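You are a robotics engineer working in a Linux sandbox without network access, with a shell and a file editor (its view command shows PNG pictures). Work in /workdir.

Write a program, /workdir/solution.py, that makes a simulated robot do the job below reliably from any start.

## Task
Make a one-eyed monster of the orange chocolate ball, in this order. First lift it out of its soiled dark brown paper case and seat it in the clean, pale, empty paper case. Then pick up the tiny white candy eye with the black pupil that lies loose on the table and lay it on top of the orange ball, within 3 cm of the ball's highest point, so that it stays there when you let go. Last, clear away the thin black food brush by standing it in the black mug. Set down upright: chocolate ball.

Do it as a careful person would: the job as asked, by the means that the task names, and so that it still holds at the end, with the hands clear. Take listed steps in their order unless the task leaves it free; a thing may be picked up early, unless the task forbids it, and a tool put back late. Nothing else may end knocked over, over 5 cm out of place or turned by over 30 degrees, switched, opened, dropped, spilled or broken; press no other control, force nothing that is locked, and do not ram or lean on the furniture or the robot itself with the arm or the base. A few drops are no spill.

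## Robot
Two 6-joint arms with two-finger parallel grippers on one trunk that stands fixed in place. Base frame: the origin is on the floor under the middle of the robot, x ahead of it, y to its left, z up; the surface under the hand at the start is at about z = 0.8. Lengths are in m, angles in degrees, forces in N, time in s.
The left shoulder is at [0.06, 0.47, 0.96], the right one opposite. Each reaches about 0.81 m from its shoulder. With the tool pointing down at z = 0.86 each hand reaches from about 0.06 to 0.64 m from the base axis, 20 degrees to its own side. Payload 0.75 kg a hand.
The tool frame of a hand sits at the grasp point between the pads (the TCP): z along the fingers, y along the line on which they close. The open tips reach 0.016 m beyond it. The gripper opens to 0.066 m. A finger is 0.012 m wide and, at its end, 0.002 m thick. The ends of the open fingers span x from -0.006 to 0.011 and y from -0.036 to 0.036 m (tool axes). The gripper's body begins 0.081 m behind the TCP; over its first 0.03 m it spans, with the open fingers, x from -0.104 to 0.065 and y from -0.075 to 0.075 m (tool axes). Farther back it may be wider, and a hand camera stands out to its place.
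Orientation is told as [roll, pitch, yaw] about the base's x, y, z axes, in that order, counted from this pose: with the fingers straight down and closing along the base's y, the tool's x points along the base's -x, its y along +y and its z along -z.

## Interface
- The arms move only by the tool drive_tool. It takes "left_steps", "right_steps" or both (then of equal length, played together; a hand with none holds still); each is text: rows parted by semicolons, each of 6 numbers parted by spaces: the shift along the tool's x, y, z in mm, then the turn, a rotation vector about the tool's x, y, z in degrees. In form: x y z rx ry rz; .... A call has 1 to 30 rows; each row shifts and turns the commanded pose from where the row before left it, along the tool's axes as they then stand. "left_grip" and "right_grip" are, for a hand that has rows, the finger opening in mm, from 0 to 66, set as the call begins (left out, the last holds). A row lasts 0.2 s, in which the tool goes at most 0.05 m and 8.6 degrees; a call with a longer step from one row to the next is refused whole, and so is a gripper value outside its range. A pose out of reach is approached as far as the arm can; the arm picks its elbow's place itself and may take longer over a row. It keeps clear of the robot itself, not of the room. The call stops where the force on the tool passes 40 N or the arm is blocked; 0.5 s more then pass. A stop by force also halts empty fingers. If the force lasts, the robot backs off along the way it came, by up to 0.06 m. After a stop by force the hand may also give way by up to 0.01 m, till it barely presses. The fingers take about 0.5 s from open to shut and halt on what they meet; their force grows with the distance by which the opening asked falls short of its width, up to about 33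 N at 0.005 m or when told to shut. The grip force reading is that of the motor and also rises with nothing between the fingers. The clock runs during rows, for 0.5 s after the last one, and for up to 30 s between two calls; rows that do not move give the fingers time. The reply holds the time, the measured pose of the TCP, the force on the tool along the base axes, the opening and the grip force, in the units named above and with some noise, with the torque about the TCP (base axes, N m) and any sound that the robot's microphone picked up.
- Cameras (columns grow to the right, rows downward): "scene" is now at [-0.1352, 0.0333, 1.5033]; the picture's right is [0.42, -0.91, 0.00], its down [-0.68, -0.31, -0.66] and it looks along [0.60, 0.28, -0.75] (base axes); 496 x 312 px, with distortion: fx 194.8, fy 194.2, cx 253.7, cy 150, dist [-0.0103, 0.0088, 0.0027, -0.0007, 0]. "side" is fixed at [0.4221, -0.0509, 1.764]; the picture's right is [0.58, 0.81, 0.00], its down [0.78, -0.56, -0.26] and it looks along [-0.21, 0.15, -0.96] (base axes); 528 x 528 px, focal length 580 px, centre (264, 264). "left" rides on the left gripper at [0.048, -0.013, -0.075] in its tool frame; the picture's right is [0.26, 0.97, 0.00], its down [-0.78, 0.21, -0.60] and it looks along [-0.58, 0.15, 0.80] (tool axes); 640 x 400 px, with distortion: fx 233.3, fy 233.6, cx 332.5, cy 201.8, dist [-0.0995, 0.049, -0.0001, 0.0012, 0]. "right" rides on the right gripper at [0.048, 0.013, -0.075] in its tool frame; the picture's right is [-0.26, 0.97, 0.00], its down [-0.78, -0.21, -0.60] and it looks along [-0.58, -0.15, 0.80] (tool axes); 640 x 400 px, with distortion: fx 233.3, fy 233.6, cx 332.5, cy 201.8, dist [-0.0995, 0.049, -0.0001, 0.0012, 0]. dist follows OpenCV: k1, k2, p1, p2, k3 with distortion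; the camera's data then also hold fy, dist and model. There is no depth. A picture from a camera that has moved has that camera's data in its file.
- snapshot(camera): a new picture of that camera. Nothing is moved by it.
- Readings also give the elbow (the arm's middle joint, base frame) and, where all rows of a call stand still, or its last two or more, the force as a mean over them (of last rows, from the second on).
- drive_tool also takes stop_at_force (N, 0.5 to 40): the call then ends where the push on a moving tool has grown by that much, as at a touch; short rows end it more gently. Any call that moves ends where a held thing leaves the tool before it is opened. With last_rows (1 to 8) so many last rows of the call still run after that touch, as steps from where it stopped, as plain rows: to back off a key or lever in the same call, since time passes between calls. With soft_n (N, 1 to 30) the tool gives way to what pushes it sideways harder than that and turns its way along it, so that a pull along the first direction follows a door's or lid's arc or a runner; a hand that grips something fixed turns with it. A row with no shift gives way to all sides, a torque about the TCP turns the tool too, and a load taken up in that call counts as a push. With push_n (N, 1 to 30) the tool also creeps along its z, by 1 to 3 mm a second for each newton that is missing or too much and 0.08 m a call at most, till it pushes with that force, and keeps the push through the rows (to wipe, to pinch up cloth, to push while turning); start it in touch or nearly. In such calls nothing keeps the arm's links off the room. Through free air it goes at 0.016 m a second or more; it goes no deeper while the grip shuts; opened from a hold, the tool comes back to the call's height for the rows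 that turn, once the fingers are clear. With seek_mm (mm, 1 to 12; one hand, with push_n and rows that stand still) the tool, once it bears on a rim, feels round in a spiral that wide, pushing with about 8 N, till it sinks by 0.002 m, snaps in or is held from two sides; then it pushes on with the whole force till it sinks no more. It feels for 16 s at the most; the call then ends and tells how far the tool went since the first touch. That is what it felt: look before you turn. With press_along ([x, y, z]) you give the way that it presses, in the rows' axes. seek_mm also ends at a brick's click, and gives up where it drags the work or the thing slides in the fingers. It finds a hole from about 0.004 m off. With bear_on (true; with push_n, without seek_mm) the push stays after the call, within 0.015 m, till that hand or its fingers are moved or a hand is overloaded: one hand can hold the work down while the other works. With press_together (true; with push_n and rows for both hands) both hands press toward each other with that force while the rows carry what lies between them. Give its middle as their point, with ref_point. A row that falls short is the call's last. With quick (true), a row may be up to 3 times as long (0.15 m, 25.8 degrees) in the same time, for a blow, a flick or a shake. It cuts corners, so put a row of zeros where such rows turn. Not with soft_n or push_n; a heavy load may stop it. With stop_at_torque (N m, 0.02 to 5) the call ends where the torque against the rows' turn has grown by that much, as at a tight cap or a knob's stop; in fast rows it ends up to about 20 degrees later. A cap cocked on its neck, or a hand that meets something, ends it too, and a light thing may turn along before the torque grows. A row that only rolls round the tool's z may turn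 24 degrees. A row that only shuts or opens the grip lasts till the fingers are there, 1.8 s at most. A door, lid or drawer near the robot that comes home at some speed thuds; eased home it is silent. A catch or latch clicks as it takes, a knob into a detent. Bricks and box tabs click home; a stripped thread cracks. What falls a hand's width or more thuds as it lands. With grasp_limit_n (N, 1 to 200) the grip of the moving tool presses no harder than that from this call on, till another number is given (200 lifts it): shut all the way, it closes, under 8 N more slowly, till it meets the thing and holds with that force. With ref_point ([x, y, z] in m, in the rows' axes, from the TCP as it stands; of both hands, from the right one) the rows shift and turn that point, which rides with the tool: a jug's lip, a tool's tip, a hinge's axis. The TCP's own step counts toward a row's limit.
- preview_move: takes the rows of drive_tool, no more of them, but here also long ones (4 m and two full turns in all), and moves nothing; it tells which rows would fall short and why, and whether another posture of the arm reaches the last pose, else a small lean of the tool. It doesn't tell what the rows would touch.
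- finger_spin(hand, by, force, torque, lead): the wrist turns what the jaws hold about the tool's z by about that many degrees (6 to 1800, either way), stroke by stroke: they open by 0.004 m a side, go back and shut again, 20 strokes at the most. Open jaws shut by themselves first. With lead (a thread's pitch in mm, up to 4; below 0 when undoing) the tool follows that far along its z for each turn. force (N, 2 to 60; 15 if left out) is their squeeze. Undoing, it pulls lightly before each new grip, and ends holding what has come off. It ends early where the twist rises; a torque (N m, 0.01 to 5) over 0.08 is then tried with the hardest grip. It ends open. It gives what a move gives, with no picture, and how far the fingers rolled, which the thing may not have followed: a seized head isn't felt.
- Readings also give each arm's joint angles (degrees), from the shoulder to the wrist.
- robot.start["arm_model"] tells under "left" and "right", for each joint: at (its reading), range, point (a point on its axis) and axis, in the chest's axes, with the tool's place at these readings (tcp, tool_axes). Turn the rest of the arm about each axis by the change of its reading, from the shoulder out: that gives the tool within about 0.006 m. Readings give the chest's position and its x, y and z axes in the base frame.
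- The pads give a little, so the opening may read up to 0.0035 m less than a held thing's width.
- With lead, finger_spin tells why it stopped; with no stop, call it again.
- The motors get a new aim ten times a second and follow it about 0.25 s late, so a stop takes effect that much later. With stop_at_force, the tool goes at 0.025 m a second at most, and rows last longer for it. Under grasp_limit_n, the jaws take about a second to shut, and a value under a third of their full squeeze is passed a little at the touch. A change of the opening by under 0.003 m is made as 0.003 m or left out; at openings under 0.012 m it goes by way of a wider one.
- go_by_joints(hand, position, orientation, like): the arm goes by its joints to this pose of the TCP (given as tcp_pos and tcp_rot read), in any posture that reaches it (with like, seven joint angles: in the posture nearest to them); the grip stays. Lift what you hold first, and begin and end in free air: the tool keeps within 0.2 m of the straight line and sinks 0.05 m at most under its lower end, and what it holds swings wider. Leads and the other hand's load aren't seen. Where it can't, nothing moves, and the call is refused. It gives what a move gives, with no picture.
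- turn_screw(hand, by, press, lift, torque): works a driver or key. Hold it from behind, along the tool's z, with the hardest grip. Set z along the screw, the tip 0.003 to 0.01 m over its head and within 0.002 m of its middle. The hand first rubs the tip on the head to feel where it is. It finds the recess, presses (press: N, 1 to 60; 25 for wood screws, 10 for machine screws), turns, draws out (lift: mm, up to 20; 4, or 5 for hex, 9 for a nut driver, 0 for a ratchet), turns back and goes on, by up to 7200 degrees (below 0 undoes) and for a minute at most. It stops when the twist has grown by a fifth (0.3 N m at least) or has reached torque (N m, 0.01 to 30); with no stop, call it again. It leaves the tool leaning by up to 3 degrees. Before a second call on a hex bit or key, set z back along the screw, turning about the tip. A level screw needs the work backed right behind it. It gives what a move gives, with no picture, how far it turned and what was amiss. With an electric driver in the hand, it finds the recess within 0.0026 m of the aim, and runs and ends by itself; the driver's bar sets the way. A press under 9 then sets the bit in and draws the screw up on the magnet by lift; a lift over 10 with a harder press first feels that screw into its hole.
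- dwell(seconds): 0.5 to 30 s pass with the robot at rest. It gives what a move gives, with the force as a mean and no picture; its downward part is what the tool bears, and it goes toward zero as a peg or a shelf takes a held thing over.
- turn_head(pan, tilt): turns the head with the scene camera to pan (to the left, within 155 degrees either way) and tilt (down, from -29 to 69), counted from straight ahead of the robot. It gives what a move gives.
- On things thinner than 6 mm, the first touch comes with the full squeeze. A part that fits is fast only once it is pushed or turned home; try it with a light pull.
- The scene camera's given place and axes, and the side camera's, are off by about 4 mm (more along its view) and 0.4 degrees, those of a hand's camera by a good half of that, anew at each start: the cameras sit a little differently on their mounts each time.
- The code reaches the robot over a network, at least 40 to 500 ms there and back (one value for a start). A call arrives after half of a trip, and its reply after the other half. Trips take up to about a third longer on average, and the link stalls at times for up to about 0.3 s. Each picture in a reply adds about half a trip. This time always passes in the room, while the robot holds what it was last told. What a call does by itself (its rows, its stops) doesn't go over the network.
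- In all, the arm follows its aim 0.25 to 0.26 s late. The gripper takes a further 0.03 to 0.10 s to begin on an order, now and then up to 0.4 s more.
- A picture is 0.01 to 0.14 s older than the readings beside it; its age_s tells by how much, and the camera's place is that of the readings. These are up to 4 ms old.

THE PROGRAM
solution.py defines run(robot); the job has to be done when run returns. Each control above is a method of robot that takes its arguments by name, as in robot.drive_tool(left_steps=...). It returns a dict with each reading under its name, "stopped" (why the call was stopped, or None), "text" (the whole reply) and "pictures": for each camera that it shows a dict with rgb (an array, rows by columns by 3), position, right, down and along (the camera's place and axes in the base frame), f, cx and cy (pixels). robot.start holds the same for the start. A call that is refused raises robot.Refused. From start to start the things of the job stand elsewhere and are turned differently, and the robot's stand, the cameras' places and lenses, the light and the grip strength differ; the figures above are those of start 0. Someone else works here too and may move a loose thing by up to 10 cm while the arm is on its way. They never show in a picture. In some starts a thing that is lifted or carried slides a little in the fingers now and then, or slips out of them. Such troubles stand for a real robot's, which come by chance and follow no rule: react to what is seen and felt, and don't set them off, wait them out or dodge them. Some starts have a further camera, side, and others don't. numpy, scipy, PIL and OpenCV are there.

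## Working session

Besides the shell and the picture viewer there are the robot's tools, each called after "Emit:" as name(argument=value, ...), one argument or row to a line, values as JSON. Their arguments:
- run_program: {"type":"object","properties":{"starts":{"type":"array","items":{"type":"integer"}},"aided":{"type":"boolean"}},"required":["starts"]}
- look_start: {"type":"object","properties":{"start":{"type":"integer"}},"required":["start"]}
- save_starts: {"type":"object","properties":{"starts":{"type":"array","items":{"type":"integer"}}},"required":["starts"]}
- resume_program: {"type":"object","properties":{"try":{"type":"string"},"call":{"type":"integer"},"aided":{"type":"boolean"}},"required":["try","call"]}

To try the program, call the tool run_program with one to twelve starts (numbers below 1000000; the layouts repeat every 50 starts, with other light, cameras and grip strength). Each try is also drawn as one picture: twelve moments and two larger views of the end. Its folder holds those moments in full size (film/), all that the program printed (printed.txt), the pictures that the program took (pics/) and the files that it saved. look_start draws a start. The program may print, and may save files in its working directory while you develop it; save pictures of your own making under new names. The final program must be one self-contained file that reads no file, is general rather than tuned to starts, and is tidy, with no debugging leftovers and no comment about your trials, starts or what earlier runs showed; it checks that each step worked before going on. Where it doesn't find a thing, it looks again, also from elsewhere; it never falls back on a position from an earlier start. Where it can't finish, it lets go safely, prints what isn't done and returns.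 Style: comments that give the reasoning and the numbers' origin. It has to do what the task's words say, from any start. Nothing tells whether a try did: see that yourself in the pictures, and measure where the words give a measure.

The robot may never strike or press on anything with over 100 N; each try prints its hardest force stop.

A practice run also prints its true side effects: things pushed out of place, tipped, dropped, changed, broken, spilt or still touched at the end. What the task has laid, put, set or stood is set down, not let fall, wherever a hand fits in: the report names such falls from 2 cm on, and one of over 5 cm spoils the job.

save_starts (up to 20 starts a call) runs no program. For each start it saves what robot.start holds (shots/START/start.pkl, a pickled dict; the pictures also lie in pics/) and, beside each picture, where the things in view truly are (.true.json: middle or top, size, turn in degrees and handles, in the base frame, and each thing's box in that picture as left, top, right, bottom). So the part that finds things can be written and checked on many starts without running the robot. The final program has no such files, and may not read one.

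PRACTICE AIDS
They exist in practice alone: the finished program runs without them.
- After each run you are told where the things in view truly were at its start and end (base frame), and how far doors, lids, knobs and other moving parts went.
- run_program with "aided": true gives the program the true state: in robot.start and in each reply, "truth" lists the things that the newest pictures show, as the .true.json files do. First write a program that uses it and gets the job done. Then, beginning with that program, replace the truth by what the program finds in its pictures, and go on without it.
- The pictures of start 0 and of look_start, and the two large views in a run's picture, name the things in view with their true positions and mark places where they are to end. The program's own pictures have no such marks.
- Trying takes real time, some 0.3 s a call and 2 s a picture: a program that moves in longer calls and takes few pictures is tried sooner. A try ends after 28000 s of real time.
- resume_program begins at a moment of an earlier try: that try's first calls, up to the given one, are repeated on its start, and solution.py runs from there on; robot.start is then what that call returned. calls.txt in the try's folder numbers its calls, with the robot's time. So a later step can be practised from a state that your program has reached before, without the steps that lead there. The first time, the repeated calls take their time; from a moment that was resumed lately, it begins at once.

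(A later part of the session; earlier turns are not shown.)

View /workdir/pics/a.png

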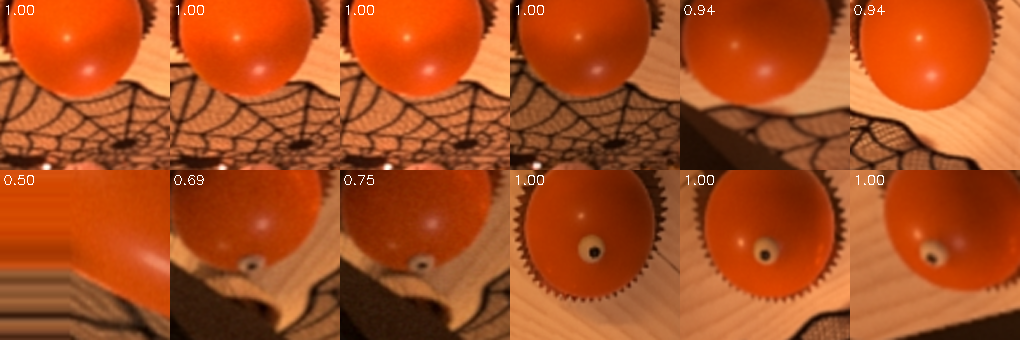

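```bash
cd /workdir && ls && wc -l src/*.py && cat build.sh dev.sh && cat src/f2_eye.py
```

```text
allv.py
build.sh
caserows.pkl
common.py
dev.sh
disc.pkl
e1.py
e40.py
e41.py
e42.py
e43.py
e44.py
ed.py
ev.py
fallen.pkl
fallen2.pkl
fing.py
fing2.py
fingfit.pkl
handviews.pkl
hv.py
jl.py
lg.py
lib.py
map.npy
mont.py
mugrows.pkl
mugviews.pkl
offl.py
old
pics
plot.py
pm.py
poses.pkl
pv.py
pw.py
rp.py
runs
shots
sm.py
solution.py
src
start0
t1.py
t10.py
t11.py
t12.py
t13.py
t14.py
t15.py
t16.py
t17.py
t18.py
t19.py
t2.py
t20.py
t21.py
t22.py
t23.py
t24.py
t25.py
t26.py
t27.py
t28.py
t29.py
t3.py
t30.py
t31.py
t32.py
t33.py
t34.py
t35.py
t36.py
t37.py
t38.py
t39.py
t4.py
t40.py
t41.py
t42.py
t43.py
t44.py
t45.py
t46.py
t47.py
t48.py
t49.py
t5.py
t50.py
t51.py
t52.py
t53.py
t54.py
t55.py
t56.py
t6.py
t7.py
t8.py
t9.py
tmap.py
vis0.py
x1.py
x2.py
x3.py
   17 src/a_head.py
  104 src/b_const.py
  124 src/c_view.py
  294 src/d_arm.py
  140 src/e_cal.py
   74 src/f1_ball.py
   71 src/f2_eye.py
  134 src/f3_case.py
  102 src/f4_brush.py
  121 src/g_room.py
  282 src/h_work.py
  435 src/i_job.py
   49 src/z_dev.py
 1947 total
#!/bin/bash
# usage: build.sh [extra dev files]
cd /workdir
cat $(ls src/[a-y]_*.py src/[a-y][0-9]_*.py | LC_ALL=C sort) > lib.py
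[ "$1" = lib ] || cat lib.py "$@" > solution.py
#!/bin/bash
# dev.sh [try call [experiment file]]
cd /workdir; ./build.sh src/z_dev.py $3
[ -n "$1" ] && sed -i "s/^RESUME = None/RESUME = ('$1', $2)/" solution.py
python -c "import ast;ast.parse(open('solution.py').read())"
# ---------------------------------------------------------------- finding the eye

def find_dots(view, zone, z, radius, wary):
    """Dark dots of about this radius at height z as (clearness, place), the clearest first.

    A dot is clear if it is much darker than the darkest spot on a ring round it, and, to a wary
    look, that spot little darker than the ring's mean: lines and crossings of the lace fail at this.
    """
    grid = level_grid(zone, z, radius / 5)
    plan, valid = view.plan(view.grey, grid)
    plan, kernel = blur(plan, 1.2) * valid, ring(8)
    darkest = cv2.erode(plan, kernel, borderValue=0)
    mean = cv2.filter2D(plan, -1, kernel / kernel.sum()) + 1
    clearness = (darkest - plan - wary * (mean - darkest)) / mean
    # A dot has to be 3 px across, and on something light: shadows take away up to two thirds.
    clearness *= valid & (np.linalg.norm(grid - view.place, axis=-1) < view.f * radius / 1.4)
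    clearness *= mean > 0.22 * view.wood()
    dots = []
    for r, c in peaks(clearness, 0.14, 10):
        window = np.s_[r - 7:r + 8, c - 7:c + 8]
        weight = np.maximum(darkest[r, c] + plan[r, c] - 2 * plan[window], 0) * disc(7)
        place = np.tensordot(weight, grid[window], 2) / weight.sum()
        # Threads that run outward from the dot count against it.
        dots.append((clearness[r, c] - 3 * wary * view.threads(place, 3.2 * radius), place))
    return sorted((dot for dot in dots if dot[0] > 0.14), key=lambda dot: -dot[0])


def find_backs(view, zone, z, wary):
    """Even, pale discs of the eye's size at height z as (clearness, place), the clearest first."""
    step = 0.0008
    grid = level_grid(np.add(zone, [-0.011, 0.011, -0.011, 0.011]), z, step)
    rgb, valid = view.plan(view.rgb, grid)
    red, green, blue = np.moveaxis(blur(rgb, 0.8) + 5, -1, 0)
    pale = np.log(green + 2 * blue) - 0.6 * np.log(red)     # sugar has a tenth more of it than wood
    inner, outer, beyond = (np.array([np.roll(pale, -np.round(radius / step * way[:2]).astype(int), (0, 1))
                                      for way in circle(12)]) for radius in (0.0036, 0.007, 0.0104))
    rise = np.clip(inner - outer, -0.1, 0.12)
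    # A patch of light on the wood goes on fading beyond the edge, and a highlight is uneven.
    fading, uneven = np.clip(outer - beyond, 0, 0.1).mean(0), np.vstack([inner, pale[None]]).std(0)
    clearness = rise.mean(0) - uneven - (rise.std(0) + fading + uneven) * (1 if wary else 0.3)
    clearness *= cv2.erode(valid.astype(np.uint8), disc(10 if wary else 4), borderValue=0) * in_zone(grid, zone)
    clearness *= (np.linalg.norm(grid - view.place, axis=-1) < 0.3) & (red + green > 0.3 * view.wood())
    return [(6 * clearness[r, c], grid[r, c]) for r, c in peaks(clearness * ~orange(rgb), 0.025, 10)]


def find_eyes(view, zone=ZONE, z=TABLE + EYE_H, wary=True):
    """The eye by its pupil or, failing that, by its white back, which is faint in this light.

    Where it is known to be, there is no need to be wary, which a finger's shadow would spoil.
    """
    return find_dots(view, zone, z, PUPIL_R, wary) + find_backs(view, zone, z, wary)


def find_blots(view, zone=ZONE):
    """Dark blots: knots in the wood, but also an eye on its edge, with its shaded face and shadow."""
    return find_dots(view, zone, TABLE + 0.003, 0.007, False)


def eye_on_ball(view, ball):
    """(clearness, place) of the likeliest eye within 15 mm of a ball's top, where it can stay.

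    Whichever way up it lies, there is a ring of white, and orange round that. A highlight is smaller.
    """
    offsets = level_grid((-0.015, 0.0151, -0.015, 0.0151), 0, 0.001).reshape(-1, 3)
    offsets = offsets[np.linalg.norm(offsets, axis=1) < 0.015]
    places = ball + offsets + UP * np.sqrt((BALL_R + EYE_H) ** 2 - (offsets ** 2).sum(1, keepdims=True))
    white, skin = (view.sample(view.rgb, places[:, None] + radius * circle(16)) for radius in (0.0038, 0.009))
    clearness = (~orange(white) & (white[..., 0] > 70)).mean(1) + orange(skin).mean(1) - 1
    return best(zip(clearness, places))
```

```bash
cd /workdir && cat src/i_job.py
```

```text
# ---------------------------------------------------------------- the job

BALL_SQUEEZE, EYE_SQUEEZE, BRUSH_SQUEEZE = 16, 8, 20     # N
AJAR = 24           # mm; the opening for the eye and the brush leaves 7 mm of play on either side
BRUSH_GRIP = 0.035  # from its upper end: the fingers then stay 20 mm above the mug's rim
BRUSH_LEAN = np.radians(22)     # in the mug, where it then has 17 mm of play all round


def ball_grasp(ball, tool):
    """The tips reach 6.5 mm past the ball's middle; any deeper, they would meet the case's wall."""
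    return ball + tool @ [-0.001, 0, 0.0065]


def flat_grasp(base, tool):
    """The tips' lowest corners are level with a flat thing's base, just short of its middle."""
    return base - np.sign(-tool[2, 0]) * TIP_HALF * tool[:, 0] * [0.5, 0.5, 1]


class Job(Worker):
    """The three steps. Each has a check that goes by a fresh picture."""

    def plan_transfer(self, start, end, grasp, mm, name):
        """The arm, the lean and the two tool axes for taking a thing from start to end.

        The same lean at both ends keeps the thing upright; a small one leaves the hand more room.
        """
        options = []
        for arm, lean in itertools.product(self.arms, np.radians(range(10, 60, 5))):
            pick, put = (self.room.best_yaw(arm, place, lean, grasp, mm, [name]) for place in (start, end))
            options.append((min(pick[0], put[0]) - 0.6 * lean, arm, lean, pick[1], put[1]))
        merit, arm, lean, pick, put = best(options)
        print("# plan", name, arm.side, np.degrees(lean), merit)  # DEV
        if merit < -5:
            raise Trouble("neither hand can take the %s to its place" % name)
        return arm, lean, pick, put

    def inspect(self, arm, name, tip, tool, mm):
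        """Measure a thing from where the hand stands off before it goes to tip."""
        self.hover(arm, stand_off(tip, tool), tool)
        if arm.mm != mm:
            arm.grip(mm)
        place = self.measure(name, arm.look())
        self.watch_mug()
        return place

    def deliver(self, name, go_to, find):
        """Take the held thing to another, and follow if that has been moved meanwhile.

        go_to brings the hand to the noted place and returns the tool axes for it; find gives
        the place that the hand's camera shows there, or None.
        """
        room, hold = self.room, self.hold
        for _ in range(4):
            before = room.at[name]
            tool = go_to(before)
            self.check_hold()
            place = find(before)
            if place is not None and apart(place, before) < MOVED:
                return place, tool
            if place is None:
                place = self.sight(name, self.head_view())
            if place is None:       # the arm may hide it from the head
                self.hover(hold.arm, hold.tip + 0.045 * UP, hold.tool)
                place = self.sight(name, self.head_view())
            if place is None:
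                raise room.lose(name)
            room.note(name, place)
        raise room.lose(name)

    # ------------------------------------------------------------ the ball

    def move_ball(self):
        room = self.room
        seat = at_height(room.at["clean case"], BALL_Z)
        arm, lean, pick, put = self.plan_transfer(room.at["ball"], seat, ball_grasp, FULL_OPEN, "ball")
        self.inspect(arm, "clean case", ball_grasp(seat, put), put, FULL_OPEN)
        ball = self.inspect(arm, "ball", ball_grasp(room.at["ball"], pick), pick, FULL_OPEN)
        # 20 mm higher the jaws have 4 mm of play, and the ball's size gives its distance to 1 mm.
        arm.slide(ball_grasp(ball, pick) + 0.02 * UP, pick, within=0.0015)
        tip = ball_grasp(self.measure("ball", arm.look()), pick)
        arm.slide(tip + 0.018 * UP, pick, within=0.001)
        arm.slide(tip, pick, step=0.004, free=False)
        print("# miss", 1000 * (tip - arm.pose()[0]) @ pick)  # DEV
        arm.look()  # DEV
        if np.linalg.norm(tip - arm.pose()[0]) > 0.005:
            raise Trouble("the fingers haven't got round the ball")
        self.pick_up(arm, "ball", BALL_SQUEEZE, (0.058, 0.0655), np.empty((0, 3)))
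        room.seat = None

        def in_hand(view):
            """The ball's middle from the tips in tool axes; it may slide down between them."""
            tip, tool = arm.pose()
            way, share = fit_ball(view, tip - 0.005 * tool[:, 2] - view.place)
            held = (view.place + way - tip) @ tool
            if share < 0.3 or np.linalg.norm(held) > 0.02:
                raise Trouble("the ball isn't between the fingers")
            view.hide(view.place + way, BALL_R)
            print("# in hand", 1000 * held, arm.opening, arm.squeeze)  # DEV
            arm.load = held + BALL_R * np.vstack([-UP, 0.7 * (circle(8) - UP), circle(8)]) @ tool
            return held

        def go_to(case):
            # The ball is carried low, 14 mm above the rims, so that a slip is a short fall.
            _, tool = room.best_yaw(arm, at_height(case, BALL_Z), lean, ball_grasp, FULL_OPEN)
            self.hover(arm, at_height(case, BALL_Z + 0.042) - tool @ held, tool)
            return tool

        def find(case):
            view = arm.look()
            held[:] = in_hand(view)
            rhythm, place = find_pleats(view, case)
            print("# pleats", rhythm, 1000 * (place - case))  # DEV
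            if rhythm < 0.24:       # a rim that the ball half hides has 0.3 or more, wood up to 0.2
                return None
            # Half a rim is good to 3 mm; within that, the earlier look at all of it counts.
            return case if apart(place, case) < 0.003 else place

        held = in_hand(arm.look())
        case, put = self.deliver("clean case", go_to, find)
        room.note("clean case", case)
        seat = at_height(case, BALL_Z)
        arm.slide(seat + 0.016 * UP - put @ held, put, step=0.008, within=0.003)
        if not arm.lower(seat - put @ in_hand(arm.look()), put):
            raise Trouble("the ball meets nothing to rest on")
        self.let_go(seat)

    def ball_is_seated(self):
        room = self.room
        if room.seat == "clean case" or "clean case" not in room.on_spot(room.at["ball"]):
            return room.seat == "clean case"
        for view in self.views_of(room.at["ball"], 0.18):
            ball = self.measure("ball", view)
            view.hide(ball, BALL_R)
            rhythm, case = find_pleats(view, ball)
            print("# seated", rhythm, 1000 * (case - ball), ball[2])  # DEV
            # The case leaves the ball 4 mm of play. Lace, too, stays under this much rhythm.
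            if rhythm > 0.32 and apart(case, ball) < 0.008:
                room.seat = "clean case"
                return True
        raise room.lose("clean case")

    # ------------------------------------------------------------ the eye

    def search_eye(self):
        """Find the eye wherever it has rolled to, and however it lies."""
        room, blots = self.room, []
        hint = at_height(room.lost["eye"], TABLE)
        cases = sorted(CASES, key=lambda case: apart(room.at[case], hint))
        for view in itertools.chain(self.scan(hint), *(self.look_under(case, hint) for case in cases)):
            for score, place in self.find("eye", view)[:1]:
                print("# search eye", [score, 1000 * place])  # DEV
                # A faint sight may be a speck, unless it shows in the same place from elsewhere.
                if score > 0.3 or any(self.find("eye", other, around(place, 0.007))
                                      for other in self.views_of(place, 0.18)):
                    return room.note("eye", place)
            blots += [(score, place, view) for score, place in find_blots(view, around(hint, 0.16))
                      if all(apart(place, knot) > 0.008 for knot in room.knots)
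                      and view.threads(place, 0.012) < 0.03 and place[0] > room.front
                      and not room.covers(place, view, ("mug", "ball") + CASES)]
            print("# blots", [(score, 1000 * place[:2]) for score, place, v in blots if v is view])  # DEV
            if len(agreed(blots)) >= 3:
                self.topple_eye(np.mean([place for _, place, _ in agreed(blots)], 0))
                blots = []
        raise Missing("the eye is nowhere to be seen")

    def nudge(self, stroke, mm, without):
        """Draw the fingertips slowly along the table; False if no hand has room for it.

        stroke gives, for a hand's tool axes, where they begin and end.
        """
        room, options = self.room, []
        for arm, turn in itertools.product(self.arms, range(-60, 61, 15)):
            tool = attitude(arm.bearing(stroke(np.eye(3))[0]) + np.radians(turn), np.radians(10))
            poses = [(at_height(place, z), tool) for place in stroke(tool) for z in (place[2], SAFE_Z)]
            merit = room.merit(arm, poses, hand_points(mm / 1000), without)
            options.append((merit + 0.3 * room.dice.random(), arm, tool))
        merit, arm, tool = best(options)
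        if merit < -5:
            return False
        first, last = stroke(tool)
        self.hover(arm, at_height(first, SAFE_Z), tool)
        arm.grip(mm, 8)
        arm.slide(first + 0.012 * UP, tool, within=0.002)
        arm.slide(first, tool, step=0.004, within=0.0015)
        arm.slide(last, tool, step=0.004, free=False)
        arm.slide(last + 0.005 * unit(first - last) + 0.01 * UP, tool, step=0.004, free=False)
        arm.rise(0.045)
        return True

    def topple_eye(self, blot):
        """Take a new blot for the eye on its edge, and push it over with a pad, 7 mm up.

        Along its plane it only rolls, so the next try, from another side, may have to do it.
        """
        room = self.room
        room.knots.append(blot)     # if it doesn't move, it is something else
        first, away = at_height(blot, TABLE + 0.007), blot - room.at["ball"]
        if self.nudge(lambda tool: (first, first + np.copysign(0.024, tool[:, 1] @ away) * tool[:, 1]), AJAR, ()):
            room.lost["eye"] = blot
            raise Trouble("the eye may have stood on its edge")

    def shift_case(self, name, place, length):
        """Push a case by this length, 25 mm at most, away from a place."""
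        room, case = self.room, self.room.at[name]
        out, moved = unit(at_height(place - case, 0)), room.on_spot(case)
        # The tips pass over the eye; where they meet the rim, the shut fingers are 15 mm thick.
        touch = at_height(case, TABLE + 0.016) + (CASE_R + 0.0075) * out
        if self.nudge(lambda _: (touch + 0.012 * out, touch - length * out), 0, moved + ["eye"]):
            room.at.update({name: room.at[name] - length * out for name in moved})

    def look_under(self, name, hint):
        """Pictures of what a case's rim has hidden on the side toward hint."""
        case = self.room.at[name]
        self.shift_case(name, hint, 0.025)
        yield from self.views_of(at_height(case, TABLE) + 0.035 * unit(at_height(hint - case, 0)), 0.18)

    def place_eye(self):
        room = self.room
        if "eye" in room.lost:
            self.search_eye()
        eye = at_height(room.at["eye"], TABLE)
        for name in CASES:      # 60 mm from a case's axis the open fingers have room from most sides
            if apart(room.at[name], eye) < 0.05:
                self.shift_case(name, eye, min(0.062 - apart(room.at[name], eye), 0.025))
        arm, lean, pick, put = self.plan_transfer(eye, room.at["ball"] + BALL_R * UP, flat_grasp, AJAR, "eye")
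        # Seen from where the eye will be let go, the ball's place shares the arm's errors there.
        ball = self.inspect(arm, "ball", room.at["ball"] + BALL_R * UP, put, AJAR)
        arm.slide(ball + (BALL_R + 0.015) * UP, put)
        self.measure("ball", arm.look())
        eye = at_height(self.inspect(arm, "eye", flat_grasp(eye, pick), pick, AJAR), TABLE)
        arm.slide(flat_grasp(eye, pick) + 0.012 * UP, pick, within=0.0015)
        eye = at_height(self.measure("eye", arm.look()), TABLE)
        for _ in range(4):
            tip = flat_grasp(eye, pick)
            arm.slide(tip + 0.008 * UP, pick, within=0.0015)
            if not arm.lower(tip, pick):
                raise Trouble("the fingers don't meet the table")
            # The touch tells the table's height as this arm reads it, and so the eye's distance.
            floor = eye[2] + arm.pose()[0][2] - tip[2]
            pupils = find_eyes(arm.look(), around(eye, MOVED), floor + EYE_H, wary=False)
            if not pupils:
                raise room.lose("eye")
            eye = at_height(pupils[0][1], floor)
            miss = (flat_grasp(eye, pick) - arm.pose()[0]) @ pick
            print("# eye miss", 1000 * miss, 1000 * floor, pupils[0][0])  # DEV
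            # The tips are 9.7 mm long; across, the jaws centre the eye by themselves.
            if abs(miss[0]) < 0.0025 and abs(miss[1]) < 0.0045:
                break
            arm.rise(0.008)
        else:
            raise Trouble("the fingers don't come down on either side of the eye")
        held = (eye - arm.pose()[0]) @ arm.pose()[1] * [1, 0, 1]
        self.pick_up(arm, "eye", EYE_SQUEEZE, (0.0075, 0.012), held[None])

        def release_point(ball, tool):
            # Fingers that touch the ball would rock it as they open, and it would throw the eye off
            # as it rocks back. So they stop 3 mm short, more than the ball's height may be off.
            return ball + (BALL_R + 0.003) * UP - tool @ held

        def go_to(ball):
            _, tool = room.best_yaw(arm, ball + BALL_R * UP, lean, flat_grasp, AJAR)
            self.carry_low(arm, release_point(ball, tool), tool)
            return tool

        ball, put = self.deliver("ball", go_to, lambda _: self.sight("ball", arm.look()))
        room.note("ball", ball)
        tip = release_point(ball, put)
        for _ in range(4):
            print("# over ball", 1000 * (arm.pose()[0] - tip))  # DEV
            if abs(arm.pose()[0][2] - tip[2]) < 0.002 and apart(arm.pose()[0], tip) < 0.004:
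                break
            arm.slide(tip, put, step=0.005, free=False)
        self.check_hold()
        self.let_go(ball + (BALL_R + EYE_H) * UP)

    def carry_low(self, arm, tip, tool):
        """Carry the eye along the table, round what is in the way, and up only next to the ball.

        Only the last 4 mm of the fingers hold it. Should it slip out, it drops flat from down
        there, whereas from higher up it would tumble and roll away.
        """
        room, (here, now) = self.room, arm.pose()
        points, turn = np.vstack([hand_points(arm.opening), arm.load]), rotvec(tool @ now.T)
        start = at_height(here, max(self.hold.tip[2], TABLE + 0.002) + 0.012)   # 5 mm over the brush
        routes = []
        for aside, bow in itertools.product(0.065 * circle(12), (0, 0.04, -0.04, 0.08, -0.08)):
            way = at_height(tip + aside, start[2]) - start
            parts = np.linspace(0, 1, int(np.hypot(np.linalg.norm(way), 2.2 * bow) / 0.02) + 2)
            across = bow * unit(np.cross(UP, way))
            routes.append([(start + part * way + np.sin(np.pi * part) * across, rot(turn * part) @ now)
                           for part in parts]
                          + [(tip + share * aside + z * UP, tool)
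                             for share, z in ((1, -0.025), (0.95, 0.007), (0.5, 0.013), (0, 0.009), (0, 0.002))])
        for route in sorted(routes, key=len):
            if all(place[0] >= min(room.front + 0.03, start[0]) and room.clearance(place, axes, points) > 0.002
                   for place, axes in route[:-1]):
                path = [arm.joints(*pose) for pose in route]
                if all(q is not None for q in path):
                    print("# low route", len(path))  # DEV
                    return arm.follow(path)
        self.hover(arm, tip + 0.012 * UP, tool)

    def eye_is_on_ball(self):
        """Look at the ball's top if the eye was put there, or slipped out near it."""
        room = self.room
        if apart(room.lost.get("eye", room.at.get("eye")), room.at["ball"]) > (0.07 if "eye" in room.lost else 0.015):
            return False
        for view in itertools.islice(self.views_of(room.at["ball"], 0.2), 2):
            top = self.measure("ball", view) + BALL_R * UP
            # The task allows 30 mm, but over 15 mm off the slope would be too steep to trust.
            eyes = find_eyes(view, around(top, 0.018), top[2] + EYE_H, wary=False)
            print("# eye on ball", [(score, 1000 * (place - top)) for score, place in eyes])  # DEV
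            if eyes:
                room.note("eye", eyes[0][1])
                return True
        if "eye" in room.at:
            room.lose("eye")
        return False

    # ------------------------------------------------------------ the brush

    def plan_standing(self, arm, ends, mug):
        """(merit, tip, tool) at which a brush, given by its ends in the hand, stands in the mug."""
        way = unit(ends[1] - ends[0])
        pitch = np.arctan2(way[0], way[2])
        points, options = hand_points(AJAR / 1000), []
        for turn in range(-180, 180, 15):
            # Leaning from the hand, the brush tips out of the jaws and onto the rim by itself.
            tool = attitude(arm.bearing(mug) + np.radians(turn), pitch - np.sign(pitch) * BRUSH_LEAN)
            down = tool @ way
            foot = at_height(mug + down * (MUG_Z - MUG_FLOOR) / 2 / -down[2], MUG_FLOOR)
            tip = foot - tool @ ends[1]
            poses = [(tip, tool), (tip + 0.115 * UP, tool), (stand_off(tip, tool), tool)]
            options.append((self.room.merit(arm, poses, points, ["brush"]) - abs(turn) / 500, tip, tool))
        return best(options)

    def stow_brush(self):
        room, options = self.room, []
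        mug = self.measure("mug", self.view_of(room.at["mug"]))

        def grasp(ends, tool, along=BRUSH_GRIP):
            return flat_grasp(at_height(ends[0] + along * unit(ends[1] - ends[0]), TABLE), tool)

        # The hand may face along the brush or against it. The bristles belong on top (order 1).
        for arm, order, facing, lean in itertools.product(self.arms, (1, -1), (1, -1), range(0, 50, 10)):
            ends = room.at["brush"][::order]
            way = facing * (ends[1] - ends[0])
            pick = attitude(np.arctan2(way[1], way[0]), np.radians(facing * lean))
            tip = grasp(ends, pick)
            poses = approach(tip, pick) + [(stand_off(grasp(ends, pick, 0.015), pick), pick)]
            merit = room.merit(arm, poses, hand_points(AJAR / 1000), ["brush"])
            if merit > -5:
                merit = min(merit, self.plan_standing(arm, (ends - tip) @ pick, room.at["mug"])[0])
                options.append((merit + 0.3 * order + 0.05 * facing - abs(lean - 20) / 200, arm, order, pick, facing, lean))
        if not options or best(options)[0] < -5:
            raise Trouble("neither hand can take the brush to the mug")
        merit, arm, order, pick, facing, lean = best(options)
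        print("# plan brush", arm.side, merit, order, facing, lean)  # DEV

        # The look is aimed nearer to the end than the grasp, so that no finger hides that end.
        ends = self.inspect(arm, "brush", grasp(room.at["brush"][::order], pick, 0.015), pick, AJAR)[::order]
        arm.slide(grasp(ends, pick) + 0.012 * UP, pick, within=0.002)
        shift = brush_nearby(arm.look(), ends[0] + BRUSH_GRIP * unit(ends[1] - ends[0]), unit(ends[1] - ends[0]))
        if shift is None:
            raise room.lose("brush")
        ends = ends + shift
        if not arm.lower(grasp(ends, pick), pick):
            raise Trouble("the fingers don't meet the table")
        ends = (ends - grasp(ends, pick)) @ pick
        arm.look()  # DEV
        self.pick_up(arm, "brush", BRUSH_SQUEEZE, (0.002, 0.008), np.linspace(*ends, 12))
        merit, tip, put = self.plan_standing(arm, ends, mug)
        print("# plan standing", merit)  # DEV
        if merit < -5:
            raise Trouble("this hand can't stand the brush in the mug")
        self.hover(arm, tip + 0.115 * UP, put)
        self.check_hold()
        self.watch_mug()
        arm.slide(tip + 0.015 * UP, put)
        self.check_hold()
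        arm.lower(tip, put)
        self.watch_mug()
        self.let_go(None)
        room.at["standing brush"] = mug + 0.04 * UP

    def brush_is_in_mug(self):
        room = self.room
        if "standing brush" not in room.at:
            return False
        for view in self.views_of(room.at["mug"], 0.22):
            dark = standing_brush(view, self.measure("mug", view))
            print("# brush in mug", dark)  # DEV
            if dark > 0.31:     # the brush is 0.4 to 0.7 darker, the edge of a shadow up to a quarter
                return True
        del room.at["standing brush"]
        room.lost["brush"] = room.at["mug"]
        raise Trouble("the brush doesn't show in the mug")

    # ------------------------------------------------------------ all of it

    def achieve(self, step, check, needs):
        """Try a step until its check passes; needs names the things whose places it goes by."""
        for attempt in range(12):
            self.room.whim = min(0.12 * max(attempt - 1, 0), 0.4)
            try:
                if self.troubled:
                    self.recover()
                    self.troubled = False
                for name in needs:
                    if name in self.room.lost:
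                        self.search(name)
                if check():
                    return True
                step()
            except (Trouble, self.robot.Refused) as trouble:
                print("Trouble:", trouble)
                self.troubled = True
            except Missing as missing:
                print("Giving up:", missing)
                break
        return False


def run(robot):
    job = Job(robot)
    job.survey()
    steps = [(job.move_ball, job.ball_is_seated, ("mug", "ball", "clean case")),
             (job.place_eye, job.eye_is_on_ball, ("mug", "ball")),
             (job.stow_brush, job.brush_is_in_mug, ("mug", "brush"))]
    for step in steps:
        if not job.achieve(*step):
            print("Not done:", step[0].__name__)
            break
    job.recover()
    robot.snapshot(camera="scene")  # DEV
```

```bash
cd /workdir && cat src/a_head.py src/b_const.py src/c_view.py src/g_room.py
```

```text
"""One-eyed chocolate monster: ball into the clean case, eye onto the ball, brush into the mug.

The arms' readings are off by several degrees and their joints stick, while the ball leaves
1 mm of play on either side of the open fingers. So the program first calibrates itself (each
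hand camera against its fingertips, the joints against the table's pattern), then measures every
thing from close by just before it acts, and checks each step in a new picture.

Units are m, s, N and radians, unless a name or a comment says otherwise.
"""
import collections
import itertools

import cv2
import numpy as np
from scipy.ndimage import binary_closing, grey_closing, label, map_coordinates, uniform_filter1d
from scipy.optimize import least_squares

# ---------------------------------------------------------------- sizes

TABLE = 0.8                     # height of the table top
UP = np.array([0.0, 0.0, 1.0])
BALL_R = 0.032
BALL_Z = TABLE + 0.033          # its middle, when it rests on a case's paper floor
CASE_R = 0.0385                 # middle of the pleated rim
CASE_Z = TABLE + 0.029
PLEATS = 50
EYE_H = 0.004
EYE_R = 0.0053
PUPIL_R = 0.0025
BRUSH_L = 0.153
BRUSH_Z = TABLE + 0.003         # its axis, when it lies on the table
MUG_R = 0.039
RIM_R = 0.038                   # middle of its rim
MUG_Z = TABLE + 0.095
MUG_FLOOR = TABLE + 0.007

# The part of the table in which the hands can work: x from, x to, y from, y to.
ZONE = (0.16, 0.62, -0.36, 0.50)
BACK_X, BACK_Z = 0.645, 0.96    # behind it stand the decorations, the nearest candle this high
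SAFE_Z = MUG_Z + 0.02           # fingertips at this height clear all that stands in it
MOVED = 0.012                   # two looks at a thing that hasn't been moved agree within this

# The gripper in tool axes. The fingers are wedges that end in an edge 9.7 mm long and 2.2 mm
# thick. All poses below are those of TIP, the point midway between the two edges.
TIP = np.array([0.0035, 0.0, 0.0165])
TIP_HALF = 0.0049
TIP_THICK = 0.0022
FLARE_NEAR, FLARE_FAR = 0.208, 0.354    # slopes of a wedge's sides, toward and away from the camera
FLARE_OUT, FLARE_IN = 0.406, 0.095      # slopes of its back and of its pad
FULL_OPEN = 66                          # mm


class Trouble(Exception):
    """A step did not go as planned; it can be begun anew from a fresh look."""


class Missing(Exception):
    """A thing doesn't show from anywhere, so trying again is of no use."""


# ---------------------------------------------------------------- geometry

def unit(v):
    return v / np.linalg.norm(v, axis=-1, keepdims=True)


def rot(vector):
    return cv2.Rodrigues(np.asarray(vector, float))[0]


def rotvec(matrix):
    return cv2.Rodrigues(np.ascontiguousarray(matrix))[0].ravel()


def angle_about(axis, a, b):
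    """The turn about a unit axis that brings a into the half plane of b."""
    return np.arctan2(axis @ np.cross(a, b), a @ b - (a @ axis) * (b @ axis))


def heading(angle):
    return np.stack([np.cos(angle), np.sin(angle), np.zeros_like(angle)], -1)


def circle(count):
    return heading(np.arange(count) * 2 * np.pi / count)


def attitude(yaw, lean):
    """Tool axes with the jaws level and the fingers leaning from straight down toward yaw."""
    return rot(UP * yaw) @ rot([0.0, -lean, 0.0]) @ np.diag([-1.0, 1.0, -1.0])


def at_height(point, z):
    return np.array([point[0], point[1], z])


def around(point, reach):
    """The part of the zone near a point."""
    x, y = np.clip(point[:2], ZONE[::2], ZONE[1::2])
    return (max(x - reach, ZONE[0]), min(x + reach, ZONE[1]), max(y - reach, ZONE[2]), min(y + reach, ZONE[3]))


def in_zone(points, zone):
    x, y = points[..., 0], points[..., 1]
    return (zone[0] < x) & (x < zone[1]) & (zone[2] < y) & (y < zone[3])


def apart(a, b):
    """Distance in plan; of two things with ends, the greater of the distances between them."""
    return float(np.linalg.norm((a - b)[..., :2], axis=-1).max())


def middle_of(place):
    return place.reshape(-1, 3).mean(0)


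def best(options):
    """Of tuples that begin with a score, the one with the highest."""
    return max(options, key=lambda option: option[0])


# ---------------------------------------------------------------- pictures

class View:
    """A picture with the pose and the lens of its camera."""

    def __init__(self, picture):
        self.rgb = picture["rgb"].astype(np.float32)
        self.place = np.array(picture["position"], float)
        self.axes = np.column_stack([picture["right"], picture["down"], picture["along"]])
        self.f = picture["f"]
        self.lens = np.array([[self.f, 0, picture["cx"]],
                              [0, picture.get("fy", self.f), picture["cy"]], [0, 0, 1]])
        self.dist = np.array(picture.get("dist", np.zeros(5)), float)
        self.free = np.ones(self.rgb.shape[:2], np.uint8)   # 0 where the own fingers hide the room
        self.grey = self.rgb[..., 0] + self.rgb[..., 1] + 10    # the warm light has little blue

    def pixels(self, points):
        """Where points appear; those behind the camera or far off its axis go off the picture."""
        local = (np.asarray(points) - self.place) @ self.axes
        depth = np.maximum(local[..., 2], 1e-6)
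        x, y = np.clip(local[..., 0] / depth, -4, 4), np.clip(local[..., 1] / depth, -4, 4)
        k1, k2, p1, p2, k3 = self.dist
        rr = x * x + y * y
        gain = np.where(rr < 4, 1 + rr * (k1 + rr * (k2 + rr * k3)), 9.0)
        u = x * gain + 2 * p1 * x * y + p2 * (rr + 2 * x * x)
        v = y * gain + p1 * (rr + 2 * y * y) + 2 * p2 * x * y
        return np.stack([self.lens[0, 0] * u + self.lens[0, 2],
                         self.lens[1, 1] * v + self.lens[1, 2]], -1)

    def rays(self, pixels):
        flat = cv2.undistortPointsIter(np.asarray(pixels, float).reshape(-1, 1, 2), self.lens,
                                       self.dist, None, None, (cv2.TERM_CRITERIA_COUNT, 20, 0))
        return unit(np.column_stack([flat[:, 0], np.ones(len(flat))]) @ self.axes.T)

    def on_level(self, pixels, z):
        rays = self.rays(pixels)
        return self.place + rays * (z - self.place[2]) / np.minimum(rays[:, 2:], -1e-3)

    def sample(self, image, points):
        return sample(image, self.pixels(points))

    def shows(self, points):
        pixels = self.pixels(points)
        return map_coordinates(self.free, [pixels[..., 1], pixels[..., 0]], order=0, cval=0) > 0

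    def seen(self, image, points):
        """The image at those of the points that show; not a number if none does."""
        values, shown = self.sample(image, points), self.shows(points)
        return values[shown] if shown.any() else values * np.nan

    def plan(self, image, grid):
        """The image as seen from straight above on a grid of points, and where it is valid."""
        pixels = self.pixels(grid).astype(np.float32)
        return (cv2.remap(image, pixels, None, cv2.INTER_LINEAR, borderMode=cv2.BORDER_REPLICATE),
                cv2.remap(self.free, pixels, None, cv2.INTER_NEAREST) > 0)

    def hide(self, middle, radius):
        """Blank out a ball, and 3 px round it."""
        way = middle - self.place
        first = unit(np.cross(way, self.axes[:, 1]))
        out = circle(40)[:, :2] @ [first, unit(np.cross(way, first))]
        size = np.tan(np.arcsin(radius / np.linalg.norm(way)) + 3 / self.f)
        cv2.fillPoly(self.free, [self.pixels(self.place + unit(way) + size * out).astype(np.int32)], 0)

    def wood(self, image=None):
        """The light of the bare table, which fills at least a quarter of any picture of it."""
        return np.percentile((self.grey if image is None else image)[self.free > 0], 80)

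    def darkness(self, points, aside):
        """How much darker the points are than what lies to either side of them."""
        ground = np.minimum(self.sample(self.grey, points + aside), self.sample(self.grey, points - aside))
        return (1 - self.sample(self.grey, points) / ground) * self.shows(points)

    def threads(self, middle, radius):
        """The share of a level circle's light that is lost to dark lines under 6 mm wide."""
        points = middle + radius * circle(int(2 * np.pi * radius / 0.0005))
        grey, shown = self.sample(self.grey, points), self.shows(points)
        return np.sum(shown * (1 - grey / grey_closing(grey, 13, mode="wrap"))) / max(shown.sum(), 1)


def sample(image, pixels):
    if image.ndim == 3:
        return np.stack([sample(image[..., c], pixels) for c in range(3)], -1)
    return map_coordinates(image, [pixels[..., 1], pixels[..., 0]], order=1, mode="nearest")


def level_grid(zone, z, step):
    x, y = np.meshgrid(np.arange(zone[0], zone[1], step), np.arange(zone[2], zone[3], step),
                       indexing="ij")
    return np.stack([x, y, np.full_like(x, z)], -1)


def blur(image, sigma, valid=None):
    """Gaussian mean, over the valid pixels alone if these are given."""
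    if valid is None:
        return cv2.GaussianBlur(image.astype(np.float32), (0, 0), sigma)
    return blur(image * valid, sigma) / (blur(valid, sigma) + 1e-6)


def disc(radius):
    size = 2 * int(round(radius)) + 1
    return cv2.getStructuringElement(cv2.MORPH_ELLIPSE, (size, size))


def ring(radius):
    """A kernel that holds just the rim of a disc."""
    return disc(round(radius)) - np.pad(disc(round(radius) - 1), 1)


def peaks(score, least, gap):
    """Rows and columns of a score's local maxima, the highest first."""
    found = np.argwhere((score > least) & (score == cv2.dilate(score, disc(gap))))
    return found[np.argsort(-score[tuple(found.T)])]


def half_way(profiles, starts, span):
    """For each row, the fractional index at which a step from starts to starts + span is half done."""
    part = np.take_along_axis(profiles, (starts[:, None] + np.arange(span + 1))[..., None], 1)
    step = part[:, -2:].mean(1) - part[:, :2].mean(1)
    done = np.einsum("nkc,nc->nk", part - part[:, :2].mean(1, keepdims=True), step)
    done = np.clip(done / ((step ** 2).sum(1, keepdims=True) + 1e-6), 0, 1)
    return starts + span + 0.5 - done.sum(1)


# ---------------------------------------------------------------- keeping clear

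def hand_points(opening):
    """Points on the gripper's skin, from its tips in tool axes, at most 25 mm apart."""
    fingers = finger_corners(opening, (0.0, 0.006, 0.013, 0.022, 0.035, 0.055, 0.08)).reshape(-1, 3)
    # The body's stated box, continued back to the wrist, and the camera that stands out from it.
    box = itertools.product(np.linspace(-0.104, 0.065, 8), np.linspace(-0.075, 0.075, 7),
                            (-0.081, -0.105, -0.13, -0.155))
    camera = itertools.product((0.048, 0.065), (-0.035, 0.0, 0.035), (-0.068,))
    return np.vstack([fingers, np.array(list(box) + list(camera)) - TIP])


def stand_off(tip, tool):
    """Where a hand waits and looks before it goes to tip: drawn back till it is above the mug."""
    return tip - tool[:, 2] * max(0.07, (SAFE_Z - tip[2]) / -tool[2, 2])


def approach(tip, tool):
    """The poses that a grasp passes through: on the way in, at the thing, and lifting it."""
    far = stand_off(tip, tool)
    return [(place, tool) for place in (far, (far + tip) / 2, tip, tip + 0.045 * UP)]


class Room:
    """Where the things were last seen, and how near a hand comes to them."""

    # Each thing as upright posts under its noted place: their radius, and a padding all round.
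    SHAPES = {"ball": (0, BALL_R), "soiled case": (CASE_R + 0.001, 0), "mug": (MUG_R, 0),
              "clean case": (CASE_R + 0.001, 0), "eye": (EYE_R, 0), "brush": (0, 0.004),
              "standing brush": (0.065, 0)}

    def __init__(self):
        self.at = {}                        # by name: a middle, or the two ends of the brush
        self.lost = {}                      # by name: where to begin the search
        self.front = ZONE[0]                # x of the table's front edge
        self.seat = None                    # the case that the ball is known to sit in
        self.knots = []                     # the dark blots that the table had from the start
        self.whim = 0.0                     # chance in the merits, so that a retry goes another way
        self.dice = np.random.default_rng(0)
        self.handle = np.ones(36, bool)     # the directions in which the mug's handle may lie

    def note(self, name, place):
        if name == "mug" and (name not in self.at or apart(place, self.at[name]) > MOVED):
            self.handle[:] = True
        self.at[name] = place
        self.lost.pop(name, None)
        if name == "ball" and self.seat:
            self.at[self.seat] = at_height(place, CASE_Z)

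    def lose(self, name):
        self.lost[name] = middle_of(self.at.pop(name))
        return Trouble("the %s isn't where it was" % name)

    def on_spot(self, place):
        """The things that stand on one spot, as the ball and its case do."""
        return [name for name, spot in self.at.items() if apart(spot, place) < 0.015]

    def posts(self, without):
        """Rows of x, y, top, radius, padding."""
        posts = [(*spot, *self.SHAPES[name]) for name, place in self.at.items() if name not in without
                 for spot in (np.linspace(*place, 24) if name == "brush" else [place])]
        if "mug" in self.at:
            posts += [(*spot[:2], TABLE + 0.066, 0, 0.02)
                      for spot in self.at["mug"] + 0.058 * circle(36)[self.handle]]
        return np.array(posts).reshape(-1, 5)

    def clearance(self, tip, tool, points, without=()):
        """The least gap between these points of a hand and the room, less what they may be off.

        That is 2 mm at the fingertips and grows by 3 degrees' worth with the distance from them.
        The last 15 mm of the fingers may come down on the table.
        """
        far = np.linalg.norm(points * [1, 0, 1], axis=1)
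        x, y, z = (tip + points @ tool.T).T
        gaps = np.minimum(np.where(far > 0.015, z - TABLE, 1),
                          np.maximum(BACK_X - x, z - BACK_Z))
        posts = self.posts(without)
        if len(posts):
            aside = np.hypot(x[:, None] - posts[:, 0], y[:, None] - posts[:, 1]) - posts[:, 3]
            above = z[:, None] - posts[:, 2]
            outside = np.hypot(np.maximum(aside, 0), np.maximum(above, 0))
            depth = np.minimum(np.maximum(aside, above), 0)
            gaps = np.minimum(gaps, (outside + depth - posts[:, 4]).min(1))
        return (gaps - 0.002 - 0.05 * far).min()

    def covers(self, place, view, names):
        """Whether a camera has a place in line with the ball or with the mouth of a case or the mug."""
        return any(apart(view.on_level(view.pixels(place), spot[2]), spot) < MUG_R
                   for name, spot in self.at.items() if name in names)

    def merit(self, arm, poses, points, without=()):
        """How well an arm can take all these poses: 1 with room to spare, -9 not at all.

        Enough to spare is 8 mm from the things and 8 degrees from the joints' limits. An elbow
        bent by under 45 degrees costs a little: friction then reads as nearly the 40 N of a stop.
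        """
        merit, bend = 1.0, np.radians(45)
        for tip, tool in poses:
            q = arm.joints(tip, tool)
            if q is None:
                return -9.0
            gap = self.clearance(tip, tool, points, without)
            if gap < -0.002:    # margins and all, the gripper's body is smaller than its box
                return -9.0
            merit = min(merit, arm.leeway(q) / np.radians(8), gap / 0.008)
            bend = min(bend, q[2] - arm.chain.straight)
        return merit - (45 - np.degrees(bend)) / 80 + self.whim * self.dice.random()

    def best_yaw(self, arm, place, lean, grasp, mm, without=()):
        """(merit, tool axes) of the best way to turn a hand for a grasp at this lean and opening.

        grasp gives the fingertips' place for the thing's place and the tool axes.
        """
        # The camera's line of sight to the fingertips has to be free, too.
        points = np.vstack([hand_points(mm / 1000), np.linspace(0, 1, 8)[:, None] * arm.lens_place])
        without = self.on_spot(place) + list(without)
        tools = {turn: attitude(arm.bearing(place) + np.radians(turn), lean) for turn in range(-60, 61, 10)}
        return best((self.merit(arm, approach(grasp(place, tool), tool), points, without)
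                     - abs(turn) / 500, tool) for turn, tool in tools.items())
```

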